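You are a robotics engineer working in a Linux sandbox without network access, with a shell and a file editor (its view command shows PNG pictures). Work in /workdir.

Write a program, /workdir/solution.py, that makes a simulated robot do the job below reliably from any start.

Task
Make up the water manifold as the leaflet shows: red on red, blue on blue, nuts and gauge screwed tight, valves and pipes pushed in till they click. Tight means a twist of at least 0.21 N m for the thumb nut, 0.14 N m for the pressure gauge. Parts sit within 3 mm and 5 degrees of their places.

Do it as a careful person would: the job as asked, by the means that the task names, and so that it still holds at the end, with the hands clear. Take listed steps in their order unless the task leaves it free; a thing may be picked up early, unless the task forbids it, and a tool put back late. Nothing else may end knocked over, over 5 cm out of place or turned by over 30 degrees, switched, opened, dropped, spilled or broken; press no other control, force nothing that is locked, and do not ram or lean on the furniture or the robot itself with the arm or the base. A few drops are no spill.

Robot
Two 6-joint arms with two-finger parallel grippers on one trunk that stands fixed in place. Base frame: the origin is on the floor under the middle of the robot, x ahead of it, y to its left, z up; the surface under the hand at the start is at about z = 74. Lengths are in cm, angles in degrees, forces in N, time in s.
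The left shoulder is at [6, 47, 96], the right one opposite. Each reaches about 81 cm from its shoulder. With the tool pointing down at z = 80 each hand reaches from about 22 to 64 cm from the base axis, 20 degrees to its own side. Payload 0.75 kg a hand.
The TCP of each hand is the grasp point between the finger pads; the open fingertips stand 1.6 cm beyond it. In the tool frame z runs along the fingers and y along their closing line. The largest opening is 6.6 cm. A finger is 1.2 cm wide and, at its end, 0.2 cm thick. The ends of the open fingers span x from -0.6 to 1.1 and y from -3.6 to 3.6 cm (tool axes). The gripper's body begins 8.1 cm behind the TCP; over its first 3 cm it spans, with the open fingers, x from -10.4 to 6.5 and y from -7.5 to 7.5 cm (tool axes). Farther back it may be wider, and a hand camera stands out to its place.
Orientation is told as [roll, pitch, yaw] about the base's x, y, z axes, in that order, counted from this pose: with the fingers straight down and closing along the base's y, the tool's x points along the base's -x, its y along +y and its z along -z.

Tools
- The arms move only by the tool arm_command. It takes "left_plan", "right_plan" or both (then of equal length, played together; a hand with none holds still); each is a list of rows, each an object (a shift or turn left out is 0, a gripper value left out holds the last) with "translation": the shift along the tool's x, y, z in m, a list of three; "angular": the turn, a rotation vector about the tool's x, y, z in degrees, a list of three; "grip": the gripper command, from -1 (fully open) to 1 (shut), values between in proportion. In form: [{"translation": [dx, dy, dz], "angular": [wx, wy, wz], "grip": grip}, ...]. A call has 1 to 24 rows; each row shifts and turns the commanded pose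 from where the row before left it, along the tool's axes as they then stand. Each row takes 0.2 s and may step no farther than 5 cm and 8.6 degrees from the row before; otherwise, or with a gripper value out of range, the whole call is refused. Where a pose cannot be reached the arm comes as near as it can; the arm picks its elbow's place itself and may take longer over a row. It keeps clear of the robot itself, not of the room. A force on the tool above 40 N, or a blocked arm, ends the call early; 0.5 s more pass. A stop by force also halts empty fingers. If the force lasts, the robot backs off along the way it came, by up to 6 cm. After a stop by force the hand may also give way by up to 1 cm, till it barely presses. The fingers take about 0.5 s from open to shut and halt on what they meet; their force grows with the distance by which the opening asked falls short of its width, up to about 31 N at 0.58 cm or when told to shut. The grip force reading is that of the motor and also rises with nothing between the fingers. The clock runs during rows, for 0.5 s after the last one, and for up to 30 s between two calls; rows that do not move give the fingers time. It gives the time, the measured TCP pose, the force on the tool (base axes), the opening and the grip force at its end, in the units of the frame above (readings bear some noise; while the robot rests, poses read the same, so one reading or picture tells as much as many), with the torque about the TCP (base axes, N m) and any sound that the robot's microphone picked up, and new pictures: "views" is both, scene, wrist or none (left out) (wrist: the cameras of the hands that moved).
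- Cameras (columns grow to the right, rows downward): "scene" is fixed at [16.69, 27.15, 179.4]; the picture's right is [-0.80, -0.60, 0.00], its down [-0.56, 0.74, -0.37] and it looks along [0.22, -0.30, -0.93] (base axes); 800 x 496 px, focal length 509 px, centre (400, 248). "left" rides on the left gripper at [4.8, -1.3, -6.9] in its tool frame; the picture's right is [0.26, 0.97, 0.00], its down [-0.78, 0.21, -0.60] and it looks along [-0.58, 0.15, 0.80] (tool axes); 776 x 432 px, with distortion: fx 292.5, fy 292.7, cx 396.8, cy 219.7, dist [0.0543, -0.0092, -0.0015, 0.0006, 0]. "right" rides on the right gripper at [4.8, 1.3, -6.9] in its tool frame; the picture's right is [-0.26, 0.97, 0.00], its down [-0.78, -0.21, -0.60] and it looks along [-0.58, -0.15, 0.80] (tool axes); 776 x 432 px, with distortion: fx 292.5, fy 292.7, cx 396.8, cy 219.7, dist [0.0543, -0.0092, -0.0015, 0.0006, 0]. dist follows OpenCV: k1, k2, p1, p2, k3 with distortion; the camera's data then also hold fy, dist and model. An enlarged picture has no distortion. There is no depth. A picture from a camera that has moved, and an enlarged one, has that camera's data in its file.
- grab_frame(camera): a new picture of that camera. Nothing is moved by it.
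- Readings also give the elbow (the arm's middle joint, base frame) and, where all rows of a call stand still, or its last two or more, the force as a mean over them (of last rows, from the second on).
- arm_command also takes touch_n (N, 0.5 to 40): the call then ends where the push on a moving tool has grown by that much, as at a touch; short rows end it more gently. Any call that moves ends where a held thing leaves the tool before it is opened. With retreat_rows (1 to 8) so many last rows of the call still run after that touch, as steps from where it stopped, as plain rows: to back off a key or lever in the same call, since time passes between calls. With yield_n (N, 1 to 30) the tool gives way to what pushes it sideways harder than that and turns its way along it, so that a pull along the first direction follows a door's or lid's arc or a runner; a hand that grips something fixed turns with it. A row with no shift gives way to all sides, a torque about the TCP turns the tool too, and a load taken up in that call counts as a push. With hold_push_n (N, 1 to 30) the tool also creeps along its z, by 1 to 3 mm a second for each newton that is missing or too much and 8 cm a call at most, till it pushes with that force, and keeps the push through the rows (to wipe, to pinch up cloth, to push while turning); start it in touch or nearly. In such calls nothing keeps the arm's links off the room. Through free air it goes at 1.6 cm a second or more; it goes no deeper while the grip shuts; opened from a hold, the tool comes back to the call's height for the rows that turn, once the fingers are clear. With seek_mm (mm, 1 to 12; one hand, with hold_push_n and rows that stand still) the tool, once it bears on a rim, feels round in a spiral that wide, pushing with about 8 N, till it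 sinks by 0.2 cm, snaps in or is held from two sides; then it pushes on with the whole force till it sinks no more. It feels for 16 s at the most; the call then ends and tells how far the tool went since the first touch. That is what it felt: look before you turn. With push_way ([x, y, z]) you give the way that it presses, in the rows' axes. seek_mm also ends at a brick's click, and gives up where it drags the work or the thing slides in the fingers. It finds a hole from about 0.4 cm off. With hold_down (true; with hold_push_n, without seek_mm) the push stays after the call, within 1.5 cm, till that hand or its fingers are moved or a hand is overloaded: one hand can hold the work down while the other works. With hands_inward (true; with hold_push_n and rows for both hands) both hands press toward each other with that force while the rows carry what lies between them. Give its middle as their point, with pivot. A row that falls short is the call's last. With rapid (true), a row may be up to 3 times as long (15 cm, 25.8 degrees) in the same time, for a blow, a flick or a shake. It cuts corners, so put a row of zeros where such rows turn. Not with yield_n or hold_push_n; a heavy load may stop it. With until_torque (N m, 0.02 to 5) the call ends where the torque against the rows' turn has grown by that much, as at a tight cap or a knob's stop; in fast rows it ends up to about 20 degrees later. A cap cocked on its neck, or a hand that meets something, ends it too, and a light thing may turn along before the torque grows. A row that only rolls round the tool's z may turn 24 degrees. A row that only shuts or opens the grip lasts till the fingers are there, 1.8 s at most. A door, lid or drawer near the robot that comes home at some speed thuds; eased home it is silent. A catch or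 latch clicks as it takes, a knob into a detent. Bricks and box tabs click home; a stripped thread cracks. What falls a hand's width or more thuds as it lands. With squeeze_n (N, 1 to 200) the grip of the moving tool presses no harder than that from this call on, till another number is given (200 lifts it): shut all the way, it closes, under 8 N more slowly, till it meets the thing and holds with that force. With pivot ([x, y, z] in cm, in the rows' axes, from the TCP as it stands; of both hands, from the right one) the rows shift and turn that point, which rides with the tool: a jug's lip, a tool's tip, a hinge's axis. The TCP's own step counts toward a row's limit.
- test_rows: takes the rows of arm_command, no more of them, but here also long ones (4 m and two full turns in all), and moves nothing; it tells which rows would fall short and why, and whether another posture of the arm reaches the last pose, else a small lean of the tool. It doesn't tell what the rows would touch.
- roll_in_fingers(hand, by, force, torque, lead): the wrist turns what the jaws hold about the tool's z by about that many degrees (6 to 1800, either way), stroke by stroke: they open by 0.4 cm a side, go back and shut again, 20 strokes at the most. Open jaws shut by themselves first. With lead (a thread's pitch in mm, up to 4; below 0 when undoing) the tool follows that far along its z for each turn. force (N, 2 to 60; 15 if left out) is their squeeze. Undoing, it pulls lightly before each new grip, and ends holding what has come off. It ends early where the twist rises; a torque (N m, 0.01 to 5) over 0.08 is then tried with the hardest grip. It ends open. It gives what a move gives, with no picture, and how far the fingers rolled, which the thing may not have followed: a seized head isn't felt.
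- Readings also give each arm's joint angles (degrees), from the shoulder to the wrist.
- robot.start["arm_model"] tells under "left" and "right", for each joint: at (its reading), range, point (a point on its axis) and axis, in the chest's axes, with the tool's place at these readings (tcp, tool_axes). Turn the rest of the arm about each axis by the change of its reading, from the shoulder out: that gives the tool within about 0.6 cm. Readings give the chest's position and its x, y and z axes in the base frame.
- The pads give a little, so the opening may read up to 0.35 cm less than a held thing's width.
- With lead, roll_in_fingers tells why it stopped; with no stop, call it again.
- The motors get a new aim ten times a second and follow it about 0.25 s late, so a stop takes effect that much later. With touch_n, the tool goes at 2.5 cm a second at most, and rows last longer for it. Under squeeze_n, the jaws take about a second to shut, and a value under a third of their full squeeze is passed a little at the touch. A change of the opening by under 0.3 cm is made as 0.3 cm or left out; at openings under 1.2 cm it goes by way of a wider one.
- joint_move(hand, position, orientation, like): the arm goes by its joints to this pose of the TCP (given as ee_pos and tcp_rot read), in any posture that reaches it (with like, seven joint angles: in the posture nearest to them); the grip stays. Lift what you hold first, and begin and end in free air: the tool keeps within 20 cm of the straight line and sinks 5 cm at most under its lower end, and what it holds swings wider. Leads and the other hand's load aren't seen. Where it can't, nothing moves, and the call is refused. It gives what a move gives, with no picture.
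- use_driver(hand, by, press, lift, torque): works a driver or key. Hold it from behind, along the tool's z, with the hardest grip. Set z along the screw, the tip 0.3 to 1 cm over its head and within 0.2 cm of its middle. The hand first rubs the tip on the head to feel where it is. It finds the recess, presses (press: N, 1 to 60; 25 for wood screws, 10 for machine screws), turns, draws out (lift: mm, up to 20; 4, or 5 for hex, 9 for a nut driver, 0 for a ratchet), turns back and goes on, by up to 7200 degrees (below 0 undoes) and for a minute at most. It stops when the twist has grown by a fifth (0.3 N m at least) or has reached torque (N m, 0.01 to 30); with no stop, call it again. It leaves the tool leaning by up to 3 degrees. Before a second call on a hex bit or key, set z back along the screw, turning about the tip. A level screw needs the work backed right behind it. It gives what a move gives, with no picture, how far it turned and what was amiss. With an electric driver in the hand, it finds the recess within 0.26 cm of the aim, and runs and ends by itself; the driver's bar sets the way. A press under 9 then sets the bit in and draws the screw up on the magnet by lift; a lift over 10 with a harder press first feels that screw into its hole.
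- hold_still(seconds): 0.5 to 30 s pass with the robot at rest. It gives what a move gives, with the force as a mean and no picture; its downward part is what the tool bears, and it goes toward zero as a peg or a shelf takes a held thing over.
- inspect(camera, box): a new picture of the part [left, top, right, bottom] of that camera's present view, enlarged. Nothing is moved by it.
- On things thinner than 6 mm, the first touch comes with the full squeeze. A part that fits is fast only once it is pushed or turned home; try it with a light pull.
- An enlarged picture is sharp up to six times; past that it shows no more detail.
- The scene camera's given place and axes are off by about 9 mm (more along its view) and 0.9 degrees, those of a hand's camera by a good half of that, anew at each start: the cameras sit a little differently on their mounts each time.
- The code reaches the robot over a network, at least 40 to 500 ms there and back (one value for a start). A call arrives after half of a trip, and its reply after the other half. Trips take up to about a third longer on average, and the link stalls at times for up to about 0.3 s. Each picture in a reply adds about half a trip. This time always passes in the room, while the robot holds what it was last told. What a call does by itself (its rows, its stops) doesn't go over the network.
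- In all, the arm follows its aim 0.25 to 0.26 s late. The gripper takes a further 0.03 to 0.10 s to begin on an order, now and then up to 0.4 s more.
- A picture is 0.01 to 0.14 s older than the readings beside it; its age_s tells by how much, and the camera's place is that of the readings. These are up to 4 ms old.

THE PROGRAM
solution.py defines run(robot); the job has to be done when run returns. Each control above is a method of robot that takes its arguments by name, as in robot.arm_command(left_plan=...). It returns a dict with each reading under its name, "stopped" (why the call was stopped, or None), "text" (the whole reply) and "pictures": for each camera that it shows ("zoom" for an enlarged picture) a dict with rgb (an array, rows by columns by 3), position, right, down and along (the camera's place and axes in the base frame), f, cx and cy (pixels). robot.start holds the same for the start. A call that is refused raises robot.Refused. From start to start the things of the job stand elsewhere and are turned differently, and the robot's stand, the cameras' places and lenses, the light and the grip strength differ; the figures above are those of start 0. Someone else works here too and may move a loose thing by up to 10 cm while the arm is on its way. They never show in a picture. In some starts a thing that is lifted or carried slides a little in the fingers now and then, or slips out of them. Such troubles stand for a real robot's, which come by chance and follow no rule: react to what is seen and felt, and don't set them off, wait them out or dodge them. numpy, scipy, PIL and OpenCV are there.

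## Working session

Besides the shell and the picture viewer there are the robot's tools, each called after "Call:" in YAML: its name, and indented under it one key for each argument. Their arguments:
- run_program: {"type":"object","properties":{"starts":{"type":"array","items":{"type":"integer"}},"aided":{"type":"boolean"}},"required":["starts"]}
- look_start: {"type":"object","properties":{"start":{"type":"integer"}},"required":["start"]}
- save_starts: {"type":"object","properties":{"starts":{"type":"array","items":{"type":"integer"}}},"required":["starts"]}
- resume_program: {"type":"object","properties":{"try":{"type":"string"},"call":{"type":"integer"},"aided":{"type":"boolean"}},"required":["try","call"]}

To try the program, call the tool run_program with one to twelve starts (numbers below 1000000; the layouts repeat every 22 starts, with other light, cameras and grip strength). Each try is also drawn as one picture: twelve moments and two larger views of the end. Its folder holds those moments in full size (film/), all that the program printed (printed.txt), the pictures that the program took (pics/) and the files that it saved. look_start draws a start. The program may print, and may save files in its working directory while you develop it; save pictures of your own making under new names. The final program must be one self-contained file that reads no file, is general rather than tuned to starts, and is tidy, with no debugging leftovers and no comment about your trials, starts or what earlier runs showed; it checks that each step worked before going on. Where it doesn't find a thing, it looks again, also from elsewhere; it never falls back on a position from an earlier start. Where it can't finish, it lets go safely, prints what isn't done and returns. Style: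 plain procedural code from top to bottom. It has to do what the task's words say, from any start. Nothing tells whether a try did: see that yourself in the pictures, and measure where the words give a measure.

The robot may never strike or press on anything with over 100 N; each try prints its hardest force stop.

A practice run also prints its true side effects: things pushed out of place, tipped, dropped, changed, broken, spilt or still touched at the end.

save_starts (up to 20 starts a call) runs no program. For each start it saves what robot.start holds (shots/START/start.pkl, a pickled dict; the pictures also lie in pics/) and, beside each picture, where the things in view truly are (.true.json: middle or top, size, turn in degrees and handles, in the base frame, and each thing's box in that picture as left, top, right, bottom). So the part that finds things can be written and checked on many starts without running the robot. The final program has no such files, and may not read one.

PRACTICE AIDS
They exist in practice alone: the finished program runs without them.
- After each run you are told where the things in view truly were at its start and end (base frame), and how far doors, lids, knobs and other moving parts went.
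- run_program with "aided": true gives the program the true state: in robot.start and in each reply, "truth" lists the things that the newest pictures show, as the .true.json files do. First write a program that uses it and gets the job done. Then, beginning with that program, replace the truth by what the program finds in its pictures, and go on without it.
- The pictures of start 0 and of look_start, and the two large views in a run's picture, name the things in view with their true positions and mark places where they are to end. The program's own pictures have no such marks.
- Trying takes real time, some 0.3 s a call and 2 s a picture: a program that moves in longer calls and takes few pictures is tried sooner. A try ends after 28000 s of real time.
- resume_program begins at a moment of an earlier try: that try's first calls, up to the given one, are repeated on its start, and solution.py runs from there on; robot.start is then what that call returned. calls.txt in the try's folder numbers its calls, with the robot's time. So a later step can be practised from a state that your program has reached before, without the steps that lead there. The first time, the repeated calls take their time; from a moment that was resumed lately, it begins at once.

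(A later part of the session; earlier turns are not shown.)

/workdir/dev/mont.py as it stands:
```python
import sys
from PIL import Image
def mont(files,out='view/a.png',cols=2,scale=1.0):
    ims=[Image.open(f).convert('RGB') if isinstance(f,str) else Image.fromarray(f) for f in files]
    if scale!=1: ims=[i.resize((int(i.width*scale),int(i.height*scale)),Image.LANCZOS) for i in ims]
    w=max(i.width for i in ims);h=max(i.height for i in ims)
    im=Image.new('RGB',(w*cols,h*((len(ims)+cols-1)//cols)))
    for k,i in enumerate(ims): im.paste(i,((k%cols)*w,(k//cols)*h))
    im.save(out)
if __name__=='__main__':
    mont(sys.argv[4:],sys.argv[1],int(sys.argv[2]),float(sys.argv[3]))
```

```bash
cd /workdir && cat src/d_parts.py src/g_room.py
```

```text
# ---------------------------------------------------------------- the kit and the hand

TABLE, TRAY_HEIGHT, BOARD_HEIGHT = 74.0, 2.4, 2.0
STUD_X, ROW_Y, STUD_TOP, BLOCK_HEIGHT = 12.8, 5.5, 8.7, 4.1
PORT_X, GAUGE_X, PORT_TOP, GAUGE_PORT_TOP, VALVE_TOP, SOCKET_DEPTH = (-2.9, 2.9, 8.7), -8.7, 6.0, 5.2, 7.6, 2.0
HANDLE_DIP = 16.0
SIDE = {RED: -1, BLUE: 1}
SUNK = {'valve': 2.0, 'pipe': 2.1, 'gauge': 1.0}
BASES = ('board', 'tray', 'leaflet')
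TIGHT = {'nut': 0.21, 'gauge': 0.14}
NAMES = {RED: 'red ', BLUE: 'blue ', None: ''}


def socket(bottom, top, at=(0, 0, 0)):
    return lathe([(1.2, bottom, BRASS), (1.2, top - 0.55, SILVER), (1.27, top - 0.55, SILVER), (1.27, top - 0.12, SILVER),
                  (1.2, top - 0.12, BRASS), (1.2, top, BRASS), (0.95, top, BRASS), (0.8, top - 0.15, BORE),
                  (0.8, top - SOCKET_DEPTH, BORE), (0, top - SOCKET_DEPTH, BORE)], at)


def dark_hole(radius, x, y, top):
    return lathe([(radius, top + 0.01, HOLE), (0, top + 0.01, HOLE)], (x, y, 0))


def board_solids(_):
    top = BOARD_HEIGHT
    solids = [box((-16.5, 16.5), (-10, 10), (0, top), WOOD)]
    solids += [box((-10, 10), (side * 3.125, side * 7.875), (top, top + 0.02), colour) for colour, side in SIDE.items()]
    for x in (-STUD_X, STUD_X):
        solids += [lathe([(0.35, top, ANY), (0.35, STUD_TOP - 1.35, STEEL), (0.38, STUD_TOP - 1.3, STEEL),
                          (0.38, STUD_TOP - 0.2, STEEL), (0.27, STUD_TOP, STEEL), (0, STUD_TOP, STEEL)], (x, 0, 0)),
                   prism(polygon(6, 0.68), top, top + 0.6, ANY, (x, 0, 0))]
        for y in (-ROW_Y, ROW_Y):
            for side in (-1, 1):
                solids += [box((x - 1.52, x + 1.52), (y + side * 1.67, y + side * 2.0), (top, top + 0.94), BLACK),
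                           box((x + side * 1.18, x + side * 1.52), (y - 2.0, y + 2.0), (top, top + 0.94), BLACK)]
    return solids


def header_solids(colour):
    axis = (0, 0, 2.6)
    solids = [lathe([(1.2, -11.75, COPPER), (1.2, 11.75, COPPER)], axis, ALONG_X),
              lathe([(1.1, 13.85, colour), (1.1, 16.1, colour), (0, 16.1, colour)], axis, ALONG_X),
              prism(polygon(6, 1.25, 30), -14.7, -13.85, BRASS, axis, ALONG_X)]
    for x in (-STUD_X, STUD_X):
        solids += [box((x - 1.06, x + 1.06), (-1.55, 1.55), (0, BLOCK_HEIGHT), colour),
                   lathe([(0.3, BLOCK_HEIGHT, colour), (0.3, 4.6, colour), (0.15, 4.8, colour), (0, 4.8, colour)], (x, 0, 0))]
    solids += [socket(3.2, PORT_TOP, (x, 0, 0)) for x in PORT_X]
    if colour == RED:
        return solids + [prism(polygon(6, 1.1, 30), 3.4, 5.1, BRASS, (GAUGE_X, 0, 0))]
    top = GAUGE_PORT_TOP
    return solids + [lathe([(1.07, 3.2, BRASS), (1.07, top, BRASS), (0.77, top, BRASS), (0.65, top - 0.12, BORE),
                            (0.65, top - 1.2, BORE), (0, top - 1.2, BORE)], (GAUGE_X, 0, 0))]


def valve_solids(colour):
    return [lathe([(0, 0, COPPER), (0.75, 0, COPPER), (0.75, 2.0, COPPER)]), prism(polygon(6, 1.2), 2.0, 3.2, BRASS),
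            lathe([(1.2, 3.2, BRASS), (1.2, 3.64, colour), (1.2, 4.55, BRASS)]), socket(4.55, VALVE_TOP),
            box((-0.6, 0.6), (-2.4, -1.9), (2.68, 5.9), colour),
            lathe([(0.47, -1.9, BRASS), (0.47, -1.1, BRASS)], (0, 0, 4.1), ALONG_Y)]


def pipe_solids(colour):
    return [lathe([(0, 0, colour), (0.75, 0, colour), (0.75, 8.86, WHITE), (0.92, 8.86, WHITE), (0.92, 10, WHITE), (0, 10, WHITE)])]


def nut_solids(_):
    return [lathe([(0.42, 0, BRASS), (0.85, 0, BRASS), (0.85, 0.5, BLACK), (1.51, 0.5, BLACK), (1.51, 1.55, BLACK),
                   (1.39, 1.7, BLACK), (0, 1.7, BLACK)]), dark_hole(0.42, 0, 0, -0.02)]


def bar_solids(_):
    holes = ((0.4, -ROW_Y), (0.46, 0), (0.4, ROW_Y))
    return [box((-1.2, 1.2), (-6.8, 6.8), (0, 1.2), STEEL)] + [dark_hole(r, 0, y, top) for r, y in holes for top in (-0.02, 1.2)]


def gauge_solids(_):
    return [lathe([(0, 0, BRASS), (0.58, 0, BRASS), (0.58, 1.0, BRASS), (0.8, 1.0, BRASS), (0.8, 2.2, BLACK),
                   (2.4, 2.2, BLACK), (2.4, 4.15, BLACK), (2.18, 4.25, WHITE), (0, 4.25, WHITE)])]


def tray_slots(colour):
    """Where a tray holds its parts, seen from its header's place: kind, pose, and whether it is a hole."""
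    side, top = SIDE[colour], TRAY_HEIGHT
    slots = [('header', flat_pose(0, 0, top), False), ('bar', flat_pose(7.7, side * 11.5, top), False),
             ('nut', flat_pose(14, side * 9, top), False)]
    for x in (-12, -5.5, 1):
        slots += [('valve', flat_pose(x, side * 17, 0.4, -90), True), ('pipe', flat_pose(x, side * 10, 0.3), True)]
    return slots + [('gauge', flat_pose(14, side * 17, top - 1.0), True)] * (colour == BLUE)


def tray_solids(colour):
    holes = [dark_hole(0.65 if kind == 'gauge' else 0.85, *slot[:2, 3], TRAY_HEIGHT)
             for kind, slot, hole in tray_slots(colour) if hole]
    return [box((-16.2, 16.8), (SIDE[colour] * -2.7, SIDE[colour] * 20.2), (0, TRAY_HEIGHT), WOOD)] + holes


def leaflet_solids(_):
    return [prism(rectangle((0, 19), (-21, 21)), 0, 26, PAPER, top_outline=rectangle((15.3, 15.6), (-21, 21)))]


def table_solids(_):
    return [box((20, 110), (-85, 85), (-3, 0), WOOD)]


# A finger's cross-sections from its tip back: z, its least and greatest x, and its inner and outer face.
FINGER = np.array([(1.6, -0.16, 0.82, 0, 0.15), (-3.2, -1.89, 1.82, 0.46, 2.1), (-3.8, -2.1, 2.2, 0.52, 2.2),
                   (-4.6, -2.4, 3.0, 0.6, 2.6), (-5.9, -2.7, 3.0, 0.7, 2.6), (-8.1, -2.3, 2.5, 0.7, 2.6)])
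PAD, CAMERA = np.array([0.2, 0, 0.7]), np.array([4.8, 0, -6.9])


def link_solids(size):
    radius, length = size
    return [lathe([(0, -4, HAND), (radius, -4, HAND), (radius, length + 2, HAND), (0, length + 2, HAND)])]


def finger_solids(side, tip_material=HAND):
    outlines = [rectangle(row[1:3], side * row[3:]) for row in FINGER]
    return [prism(outlines[i], FINGER[i, 0], FINGER[i + 1, 0], HAND if i else tip_material, top_outline=outlines[i + 1])
            for i in range(len(FINGER) - 1)]


SOLIDS = {'board': board_solids, 'header': header_solids, 'valve': valve_solids, 'pipe': pipe_solids, 'nut': nut_solids,
          'bar': bar_solids, 'gauge': gauge_solids, 'tray': tray_solids, 'leaflet': leaflet_solids, 'table': table_solids,
          'link': link_solids, 'finger': finger_solids, 'fingertip': lambda side: finger_solids(side, BLACK)}


@cache
def shape_of(kind, colour):
    return make_shape(SOLIDS[kind](colour))


def make_thing(kind, colour=None, at=np.eye(4)):
    """A thing in the room. It rests on its base, if it has one, and moves with that."""
    return Record(kind=kind, colour=colour, shape=shape_of(kind, colour), pose=at, attitude=np.eye(3), base=None,
                  depth=0.0, seat=None, lost=False)


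def name_of(thing):
    return NAMES[thing.colour] + thing.kind


def centre_of(thing):
    return apply(thing.pose, (thing.shape.low + thing.shape.high) / 2)


def root_of(thing):
    return thing if thing.base is None else root_of(thing.base)


def is_lost(thing):
    return thing.lost or (thing.base is not None and is_lost(thing.base))


def lift_off(thing):
    """Notes that a thing no longer rests where it did."""
    if thing.seat:
        thing.seat.part, thing.seat.fast, thing.seat.done = None, False, False
    thing.base, thing.seat = None, None


def lose(thing):
    """Notes that a thing has to be looked for, unless it is fast in its seat."""
    if not (thing.seat and thing.seat.fast):
        lift_off(thing)
        thing.lost = True


def come_to_rest(part, place):
    """Notes on what a part rests, how deep in it, and which way up."""
    part.base, part.depth, part.attitude, part.seat = place.base, place.depth, part.pose[:3, :3], place.seat
    if place.seat:
        place.seat.part = part


def rolled_down(at):
    """A lying valve's pose once it has rolled till its handle touches the ground."""
    dip = np.degrees(np.arctan2(at[2, 1], abs(at[2, 0])))
    return at @ flat_pose(0, 0, 0, np.copysign(1, at[2, 0]) * (dip - HANDLE_DIP))


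def of_kind(job, kind):
    return [thing for thing in job.things if thing.kind == kind]


def index_of(things, thing):
    return next(index for index, other in enumerate(things) if other is thing)


def without(things, left_out):
    return [thing for thing in things if not any(thing is other for other in left_out)]


# ---------------------------------------------------------------- free space

CELL = 0.25
# The boxes of the gripper's body in the tool's frame: rail, camera, motor block and wrist.
HAND_BOXES = (((-2.2, 2.2), (-7.5, 7.5), (-9.3, -6.7)), ((2.2, 6.3), (-2.3, 2.3), (-8.7, -6.5)),
              ((-10.4, -2), (-2.4, 2.4), (-13, -8.7)), ((-3.2, 3.2), (-3.2, 3.2), (-23, -9.3)))
# Balls round the hand (x, y, z in the tool's frame, and radius) that the robot keeps off its own stand.
GUARD_BALLS = np.array([(0, 0, 0, 7.3), (0, 0, -9, 9.3), (-8, 0, -11, 6.1), (0, 0, -20, 6.5)])


def box_corners(thing):
    return apply(thing.pose, list(product(*zip(thing.shape.low, thing.shape.high))))


def make_room(things):
    """The things' heights as seen from above and, at each level, how far each spot lies beside what is higher."""
    things = [thing for thing in things if thing.kind != 'table']
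    corners = np.concatenate([box_corners(thing) for thing in things] or [np.zeros((1, 3))])
    origin = np.r_[corners.min(0)[:2] - 5, TABLE]
    tops = np.full(((corners.max(0) + 5 - origin)[:2] / CELL).astype(int), TABLE)
    for thing in things:
        cells = ((box_corners(thing) - origin)[:, :2] / CELL).astype(int)
        x, y = np.mgrid[cells[:, 0].min():cells[:, 0].max() + 1, cells[:, 1].min():cells[:, 1].max() + 1].reshape(2, -1)
        eye = centre_of(thing) + Z * 400
        rays = unit(np.c_[origin[:2] + (np.c_[x, y] + 0.5) * CELL, np.full(len(x), eye[2] - 400)] - eye)
        tops[x, y] = np.maximum(tops[x, y], eye[2] + cast([thing], eye, rays)[0] * rays[:, 2])
    beside = [np.zeros(tops.shape, np.uint8)]
    for level in np.arange(TABLE, tops.max() + 2 * CELL, CELL):
        free = cv2.distanceTransform((tops < level + 0.05).astype(np.uint8), cv2.DIST_L2, 5)
        beside.append((np.clip(free, 0.5, 25) * 10 - 5).astype(np.uint8))
    return Record(origin=origin, tops=tops, beside=np.array(beside))


def top_at(room, points):
    cells = np.clip(((points[..., :2] - room.origin[:2]) / CELL).astype(int), 0, np.array(room.tops.shape) - 1)
    return room.tops[cells[..., 0], cells[..., 1]]


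def clearance(room, points, radii=0.0):
    """The least sideways gap between balls at these points and the things in the room; 0 or less where they touch."""
    cells = (points - room.origin) / CELL
    cells[..., 2] += 1 - radii / CELL
    x, y, z = (np.clip(cells[..., axis].astype(int), 0, size - 1) for axis, size in enumerate(np.roll(room.beside.shape, -1)))
    return (room.beside[z, x, y] * (CELL / 10) - radii).min(-1)


def spread_out(poses, points):
    """The points as they lie at each of the poses."""
    return points @ np.swapaxes(poses[..., :3, :3], -1, -2) + poses[..., None, :3, 3]


def finger_section(z):
    """The least and greatest x of a finger, and its inner and outer face, at these z."""
    return [np.interp(-z, -FINGER[:, 0], column) for column in FINGER[:, 1:].T]


@cache
def hand_balls():
    """Points all over the shut hand in the tool's frame, each with a radius and with the way it moves as the hand opens."""
    rows = []
    for z in np.r_[np.arange(1.6, -2.0, -0.5), np.arange(-2.2, -7.5, -0.9)]:
        x0, x1, inner, outer = finger_section(z)
        rows += [(x, side * y, z, max(0, -0.05 * z), side / 2) for x in np.linspace(x0, x1, 4) for y in (inner, outer) for side in (-1, 1)]
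    for limits in HAND_BOXES:
        axes = [np.linspace(low + 0.3, high - 0.3, int((high - low) / 1.9) + 2) for low, high in limits]
        rows += [(*point, 0.8, 0) for point in product(*axes) if any(value in axis[[0, -1]] for value, axis in zip(point, axes))]
    return np.array(rows)


def hand_clearance(room, tools, openings):
    """The gap between the room's things and the hand, at each of these tool poses."""
    balls = hand_balls()
    spread = tools[:, None, :3, 1] * np.reshape(openings, (-1, 1, 1)) * balls[:, 4:]
    return clearance(room, spread_out(tools, balls[:, :3]) + spread, balls[:, 3])


def arm_clearance(room, arm, tools, openings):
    """The gap between the room's things and the hand with its forearm."""
    wrists = tools[:, :3, 3] - HAND_LENGTH * tools[:, :3, 2]
    forearms = wrists[:, None] + unit(arm.shoulder - wrists)[:, None] * np.arange(0, 25, 4)[:, None]
    return np.minimum(hand_clearance(room, tools, openings), clearance(room, forearms, 3.5))


def stand_clearance(arm, tools):
    """The gap between the hand and the robot's stand, which is a beam with a column under the shoulder."""
    x, y, z = np.moveaxis(spread_out(tools, GUARD_BALLS[:, :3]) - arm.shoulder, -1, 0)
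    beam = np.hypot(np.maximum(x - 9.2, 0), np.maximum(z + 15.1, 0))
    column = np.hypot(np.maximum(np.hypot(x, y) - 7.2, 0), np.maximum(z + 6, 0))
    return (np.minimum(beam, column) - GUARD_BALLS[:, 3]).min(-1)


@cache
def skin_of(kind, colour):
    """Points all over a thing, in its own frame."""
    points = np.concatenate([outline_points(make_thing(kind, colour), eye)[0] for eye in 300 * np.eye(3)])
    return points[np.unique(np.round(points / 0.6), axis=0, return_index=True)[1]]
```

```bash
cd /workdir && cat dev/gs.py; python3 dev/gs.py gauge 02 2>&1 | cut -c1-170 | tail -90; ls runs | tail -20
```

```text
import re,glob,sys
kind=sys.argv[1]
for d in sorted(sum([glob.glob(f'runs/{p}*') for p in sys.argv[2:]],[])):
    out=[];on=False;j=''
    for l in open(d+'/debug.txt'):
        if '== route' in l:
            on=f'route {kind}' in l
            if on:
                m=re.search(r'route .*? (left|right) (\S+) .* lean (\S+)',l); out.append(f'\n   {l.split()[0]} {m[1][0]} c{float(m[2]):.0f} lean{float(m[3]):.0f}')
        if not on: continue
        m=re.search(r'lag . \[(.*?)\]',l)
        if m: j=[int(float(v)) for v in m[1].split()]
        m=re.search(r'(lower|wiggle) to (\S+) at (\S+) \[(.*?)\]',l)
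        if m:
            if not any('j[' in o for o in out[max(i for i,o in enumerate(out) if o[0]=='\n'):]): out.append('j'+str(j[2:]))
            out.append(m[1][0])
        m=re.search(r'sunk (\S+)( tilt (\S+))?',l)
        if m: out[-1]+=f'{float(m[1]):.2f}'+(f'/{float(m[3]):.0f}' if m[3] else '')
        m=re.search(r'pull rose (\S+)',l)
        if m: out.append('p'+m[1])
        if 'SETBACK' in l: out.append('!'+l.split('SETBACK')[1].strip()[4:24]); on=False
    print(d[5:],' '.join(o for o in out))
   #926 r c23 lean40 j[63, -11, 31, -160] l w l w l w l w l w l w !gauge did not go in 
   #1030 r c18 lean41 !gauge is not where i 
   #1050 r c20 lean40 !gauge is not where i 
   #1070 r c21 lean40 j[62, 12, 31, -15] l w l w l w l w l w l w !gauge did not go in
022_start29 
022_start30 
   #392 r c15 lean20 j[96, 24, 45, 125] l w l w l w l w l w l w !gauge did not go in 
   #503 r c15 lean20 j[96, -18, 48, -107] l w l w l w l w l w l w !gauge did not go in 
   #581 r c3 lean1 j[83, 4, 65, -125] l w l w l w l w l w l w !gauge did not go in 
   #660 r c2 lean0 j[85, 4, 64, -124] l w l w l w l w l w l w !gauge did not go in 
   #739 r c8 lean0 j[88, 4, 63, -125] l w l w l w l w
022_start32 
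   #498 r c17 lean40 j[66, -12, 30, -157] l w l w l w l w l w l w !gauge did not go in 
   #599 r c19 lean40 j[62, -10, 35, -160] l w l w l w l w l w l w !gauge did not go in 
   #718 l c11 lean20
023_start0 
024_start30 
   #513 r c15 lean20 j[95, 25, 46, 122] l0.19 
   #544 r c0 lean0
025_start33 
   #429 r c16 lean30 j[58, -10, 46, -150] l0.21 !gauge is not where i 
   #473 l c32 lean28 !ay to carry the gaug
025_start34 
   #502 r c27 lean50 j[57, 32, 22, -38] l0.42 
   #537 l c0 lean1
025_start35 
025_start36 
   #462 r c17 lean40 j[70, 29, 33, 135] l0.17 
   #498 l c0 lean0
025_start37 
025_start38 
   #441 r c27 lean50 j[59, 6, 18, -9] l0.34 
   #475 l c0 lean0
025_start39 
   #550 r c36 lean60 j[47, 39, 21, -45] l0.52 
   #587 l c0 lean1
025_start40 
   #526 r c26 lean40 j[59, -7, 31, 12] l0.42 
   #562 l c3 lean1
025_start41 
025_start44 
   #384 r c16 lean30 j[66, 18, 44, 140] l0.31 
   #413 l c41 lean10 
   #439 l c41 lean9 
   #452 l c41 lean9 
   #465 l c41 lean9 
   #476 l c41 lean9 
   #488 l c41 lean9 
   #500 l c10 lean1 
   #504 l c10 lean0
025_start45 
025_start50 
   #539 r c62 lean40 !blue tray is not whe 
   #590 r c40 lean60 
   #595 r c42 lean62 !gauge is not where i 
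   #619 r c41 lean60 j[51, -31, 13, 36] l0.05 w0.34 !gauge is not where i 
   #685 l c28 lean25 j[83, -63, 78, -54] l0.16 
   #720 l c6 lean1
026_start35 
027_start33 
   #406 r c16 lean30 j[66, -12, 42, -146] l0.22/0 
   #433 l c1 lean1
027_start35 
   #548 r c19 lean39 j[55, 17, 37, 159] l0.31/1 
   #578 l c5 lean1
027_start37 
   #509 r c20 lean40 j[71, 41, 59, 86] l0.20/0 
   #542 l c0 lean0
027_start41 
   #525 r c23 lean40 j[85, -51, 54, 99] l-0.12/1 w0.18/1 
   #565 r c1 lean0
027_start45 
   #1020 r c23 lean48 j[61, 34, 18, 141] l-0.09/2 w0.22/1 
   #1057 l c0 lean1
027_start46 
   #445 r c18 lean40 j[61, -15, 33, -155] l0.20/2 
   #479 l c1 lean1
027_start47 
027_start48 
027_start49 
027_start50 
   #544 r c62 lean40 j[56, 40, 41, 119] l l 
   #582 r c38 lean60 j[43, -21, 23, 27] l0.04/1 w0.38/1 
   #625 l c0 lean1
027_start51 
   #468 r c17 lean40 j[67, 28, 32, 132] l0.25/1 
   #497 l c1 lean0
027_start53 
   #606 r c26 lean50 j[60, -10, 18, 17] l-0.12/1 w0.13/9 !board is not where i 
   #687 r c24 lean50 j[61, 40, 21, 138] l0.07/3 w0.10/2 p1.57 l-0.15/3 w-0.18/11 l-0.28/2 w-0.16/1 p0.04 !gauge is not where i
025_start39
025_start40
025_start41
025_start44
025_start45
025_start50
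026_start35
027_start33
027_start35
027_start37
027_start41
027_start45
027_start46
027_start47
027_start48
027_start49
027_start50
027_start51
027_start53
030_start53
```

```bash
cd /workdir && cat dev/aid.py dev/wrap.py dev/x_res.py dev/build.sh
```

```text
import pickle, time
np.set_printoptions(precision=2, suppress=True, linewidth=200)
LOG = []
class Proxy:
    def __init__(s, robot): PROXY[0] = s; s.r = robot; s.start = robot.start; s.Refused = robot.Refused; s.n = 0; s.t = 0
    def __getattr__(s, name):
        def call(**k):
            r = getattr(s.r, name)(**k); s.n += 1; s.t = r.get('time_s', s.t)
            LOG.append((name, k, {a: b for a, b in r.items() if a != 'pictures'}))
            if r.get('stopped') or r.get('heard'): say(name, 'stopped:', r.get('stopped'), 'heard:', r.get('heard'))
            return r
        return call
KIND = {'manifold backboard': 'board', 'hot header': 'header', 'cold header': 'header', 'clamp bar': 'bar', 'shutoff valve': 'valve', 'branch pipe': 'pipe', 'thumb nut': 'nut'}
def world_from_truth(truth):
    g = lambda n: [t for t in truth if t['name'] == n][0]
    things = [make_thing('table', None, pose((0, 0, 74)))]
    b = g('manifold backboard'); things.append(make_thing('board', None, flat_pose(*b['centre'][:2], 74, b['yaw'])))
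    for n, c in (('hot header', RED), ('cold header', BLUE)):
        h = g(n); tray = make_thing('tray', c, flat_pose(*h['centre'][:2], 74, h['yaw']) @ pose((-.65, 0, 0))); things.append(tray)
        for kind, slot, hole in tray_slots(c):
            t = make_thing(kind, c if kind in ('header', 'valve', 'pipe') else None, tray.pose @ slot); t.base = tray; things.append(t)
    return things
def overlay(view, group, others=(), scale=1):
    im = cv2.resize(view.rgb, None, fx=scale, fy=scale, interpolation=cv2.INTER_CUBIC) if scale != 1 else view.rgb.copy()
    e = visible_edges(view, group, others, most=4000)
    if len(e.points):
        o, s = edge_offsets(view, e, 2)
        ok = ((np.abs(o) < 1.3) & (s > 0)).any(1)
        for u, k in zip(e.pixels, ok):
            c = ((u + .5) * scale - .5)
            cv2.circle(im, (int(c[0] * 16), int(c[1] * 16)), 10 if scale < 2 else 16, (0, 255, 0) if k else (255, 0, 255), -1, cv2.LINE_AA, 4)
    return im
def zoom_at(job, arm, point, half=40):
    cam = camera_pose(arm, arm.errors); p = job.robot.start['pictures'][arm.name]
    u = cv2.projectPoints(apply(inverse(cam), point)[None].astype(float), np.zeros(3), np.zeros(3), np.array([[p['f'], 0, p['cx']], [0, p['fy'], p['cy']], [0, 0, 1]]), np.array(p['dist']))[0].ravel()
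    b = [int(np.clip(u[0] - half * 1.8, 0, 776 - half * 3.6)), int(np.clip(u[1] - half, 0, 432 - half * 2))]
    v = make_view(job.robot.inspect(camera=arm.name, box=b + [b[0] + int(half * 3.6), b[1] + 2 * half])['pictures']['zoom'])
    v.pose = cam @ inverse(arm.read @ arm.mount) @ v.pose
    return v

import sys
DBG = open('debug.txt', 'w') if 'OFFLINE' not in globals() else sys.stdout
PROXY = [None]
def fmt(a):
    if isinstance(a, float): return '%.2f' % a
    return str(a)
def debug(*a):
    p = PROXY[0]
    print(f'#{p.n} {p.t:.0f}s' if p else '', *map(fmt, a), file=DBG, flush=True)
def say(*a):
    p = PROXY[0]
    debug('==', *a)
    if a[0] == 'SETBACK': SETBACKS.append(f'#{p.n} {str(a[1])[:60]}' if p else '')
SETBACKS = []
SHAPES = {id(shape_of(k, c)): (k, c) for k in SOLIDS if k != 'link' for c in ((RED, BLUE) if k in ('header', 'valve', 'pipe', 'tray') else (-1, 1) if 'finger' in k else (None,))}
def snap(view, group, others=(), more=None):
    if PROXY[0]:
        raw = view.rgb
        with open('cases.pkl', 'ab') as f: pickle.dump((PROXY[0].n, more, view.pose, [(getattr(t, 'kind', None) or SHAPES[id(t.shape)][0], getattr(t, 'colour', None) or SHAPES[id(t.shape)][1], t.pose) for t in group], [(t.kind, t.colour, t.pose) for t in others], LOG[-1][2].get('truth')), f)
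        if more: view.rgb = getattr(view, 'drawn', raw)
        view.drawn = overlay(view, group, others); view.rgb = raw
        cv2.imwrite(f'v{PROXY[0].n:04d}.jpg', view.drawn[..., ::-1], [1, 85])
def save_state(job):
    r, job.robot = job.robot, None
    pickle.dump(job, open(f'state_{r.n}.pkl', 'wb')); job.robot = r
def load_state(robot, path):
    job = pickle.load(open('/workdir/runs/' + path, 'rb')); job.robot = robot; job.heard = ''
    robot.n = int(path.split('_')[-1][:-4])
    for t in job.things: t.shape = shape_of(t.kind, t.colour); t.pose = pose(t.pose[:3, 3], Rotation.from_matrix(t.pose[:3, :3]).as_matrix())
    for a in job.arms:
        if not hasattr(a, 'parking'): a.parking = parking_pose(a.shoulder, job.camera[:3, 3])
        if not hasattr(a, 'failures'): a.failures, a.target = [], None
        if not hasattr(a, 'lag_covariance'): a.lag_covariance = lag_doubt(.5); a.play = PLAY.copy()
    return job


_run, _print = run, print
def print(*a, **k):
    if k: return _print(*a, **k)
    if not str(a[0]).startswith('Trying'): _print(*[str(x)[:150] for x in a])
def run(robot):
    p = Proxy(robot)
    try:
        _run(p)
    finally:
        pickle.dump(LOG, open('log.pkl', 'wb'))
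        _print('cpu %.0f' % time.process_time(), len(SETBACKS), 'setbacks:', '; '.join(SETBACKS[:5]))

def run(robot):
    p = Proxy(robot)
    job = load_state(p, '027_start53/state_606.pkl')
    try:
        for _ in range(2):
            seat = next_seat(job)
            fill(job, seat)
        lose(of_kind(job, 'pipe')[0])
        search_with_hands(job, 'pipe')
        print(of_kind(job, 'pipe')[0].lost, of_kind(job, 'pipe')[0].depth)
    except Exception as e:
        import traceback; print(traceback.format_exc()[-600:])
    finally:
        pickle.dump(LOG, open('log.pkl', 'wb'))
#!/bin/bash
# usage: build.sh [extra dev files...]
cd /workdir; cat src/*.py "$@" > solution.py; python3 -c "import ast;ast.parse(open('/workdir/solution.py').read())" && wc -l solution.py
```

```bash
cd /workdir && grep -v "lag\|settle" runs/030_start53/debug.txt | cut -c1-170 | sed -n 1,110p
```

```text
#606 0s == route gauge right 25.83 [ 66.49 -25.27  74.  ] lean 49.58
#612 1372s   second fit 0.57 0.96
#612 1372s look 323 0.96 [-0.54  0.25 -0.53 -0.39 -0.33 -0.15]
#612 1372s   focus gauge 168 1.00 [-0.13  0.25 -0.    0.11  0.35  0.  ]
#616 1378s look 314 0.96 [-0.13  0.07 -0.   -0.08 -0.05 -0.07]
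#616 1378s   focus gauge 177 1.00 [-0.02  0.03 -0.    0.2   0.    0.  ]
#618 1381s look 246 0.74 [ 0.04  0.02 -0.07  0.18 -0.   -0.09]
#618 1381s   focus gauge 175 0.87 [ 0.2   0.02 -0.    0.62 -0.55 -0.  ]
#620 1385s gripped 4.89 [ 0.08 -0.01  0.11  0.18  0.28 -0.21]
#622 1388s look 80 0.89 [-0.14  0.05 -0.11 -0.31  0.11  0.17]
#622 1388s held 148 0.55 [ 0.02 -0.11 -0.29 -0.34 -2.88 -0.48]
#624 1395s look 1019 0.88 [-0.1  -0.08 -0.31 -0.21  0.52 -0.06]
#624 1395s   focus board 202 0.98 [0.29 0.29 0.   0.   0.   0.19]
#624 1395s   focus header 63 1.00 [ 0.01 -0.07  0.    0.    0.    0.07]
#624 1395s held 191 0.65 [ 0.1  -0.06 -0.12 -0.86 -2.17 -1.33]
#624 1395s aim 1.59
#627 1400s look 906 0.87 [ 0.01  0.   -0.14  0.03  0.05  0.01]
#627 1400s   focus board 311 0.86 [ 0.05 -0.08  0.   -0.   -0.    0.07]
#627 1400s   focus header 118 0.92 [-0.01  0.    0.   -0.    0.    0.1 ]
#627 1400s held 190 0.65 [ 0.06 -0.02  0.1  -0.73  2.46 -0.93]
#627 1400s aim 0.29
#630 1404s look 954 0.88 [-0.02 -0.03 -0.1  -0.03  0.14 -0.  ]
#630 1404s   focus board 288 0.90 [ 0.08  0.07 -0.    0.    0.    0.29]
#630 1404s   focus header 113 0.96 [ 0.01 -0.07  0.   -0.   -0.    0.09]
#630 1404s held 196 0.61 [-0.   -0.01  0.03 -0.32  0.45 -0.31]
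#630 1404s aim 0.83
#634 1409s look 823 0.83 [ 0.04  0.03 -0.04  0.08 -0.    0.06]
#634 1409s   focus board 338 0.80 [-0.06 -0.06  0.    0.    0.   -0.26]
#634 1409s   focus header 135 0.77 [ 0.01  0.07  0.    0.   -0.   -0.03]
#634 1409s held 154 0.69 [0.03 0.   0.04 0.03 1.19 0.1 ]
#634 1409s aim 0.13
#639 1417s lower to 0.20 at 1.05 [ 0.06  0.1   0.85  0.6  -0.68  0.46] [ 0.03  2.32 -0.16 -0.12  0.33  0.63]
#640 1418s look 826 0.83 [ 0.01 -0.01 -0.11  0.07  0.05  0.04]
#640 1418s   focus board 324 0.82 [-0.01  0.03  0.   -0.    0.   -0.16]
#640 1418s   focus header 130 0.79 [-0.01  0.02  0.    0.    0.    0.01]
#640 1418s held 93 0.76 [-0.01  0.    0.03  0.01  1.7  -0.01]
#640 1418s rim -0.14
#642 1422s look 894 0.83 [-0.01 -0.02 -0.04 -0.04  0.08  0.03]
#642 1422s   focus board 299 0.83 [ 0.01  0.08  0.   -0.   -0.   -0.19]
#642 1422s   focus header 131 0.86 [ 0.   -0.05  0.   -0.   -0.   -0.01]
#642 1422s held 99 0.78 [-0.    0.01 -0.08  0.38 -0.59  0.23]
#642 1422s aim 0.75
#647 1428s look 888 0.85 [ 0.02  0.   -0.05  0.04  0.01  0.02]
#647 1428s   focus board 304 0.87 [-0.01  0.01  0.   -0.   -0.    0.  ]
#647 1428s   focus header 117 0.92 [ 0.   -0.04  0.    0.    0.    0.01]
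#647 1428s held 96 0.78 [-0.01 -0.01  0.06 -0.56  0.39 -0.4 ]
#647 1428s aim 0.21
#650 1433s lower to 0.14 at 0.95 [ 0.1   0.15  0.8   0.28 -0.83  0.72] [ 0.04  2.08  0.46 -0.64 -0.09  1.56]
#651 1434s look 837 0.85 [-0.   -0.   -0.09  0.12  0.02  0.  ]
#651 1434s   focus board 330 0.82 [ 0.04 -0.01  0.   -0.    0.    0.19]
#651 1434s   focus header 133 0.82 [-0.02 -0.01  0.   -0.    0.    0.06]
#651 1434s held 131 0.85 [ 0.   -0.    0.   -0.14  2.98 -0.2 ]
#651 1434s sunk 0.06 tilt 2.76 [0.06 0.04]
#652 1440s wiggle to 0.14 at 0.72 [ 0.07  0.13  0.57  0.3  -0.45  0.02] [ 0.17  1.72 -0.25  0.65  0.41 -0.5 ]
#653 1441s look 823 0.87 [ 0.03  0.01 -0.16  0.    0.09  0.03]
#653 1441s   focus board 340 0.81 [0.02 0.   0.   0.   0.   0.11]
#653 1441s   focus header 129 0.86 [-0.02 -0.03  0.    0.    0.    0.04]
#653 1441s held 121 0.88 [ 0.06  0.   -0.08  1.13  8.25  1.39]
#653 1441s sunk 0.29 tilt 8.32 [-0.28 -0.23]
```

```bash
cd /workdir && python3 dev/mont.py view/a.png 2 1 runs/030_start53/v0622.jpg runs/030_start53/v0647.jpg runs/030_start53/v0651.jpg runs/030_start53/v0653.jpg
```

```text
(no output)
```

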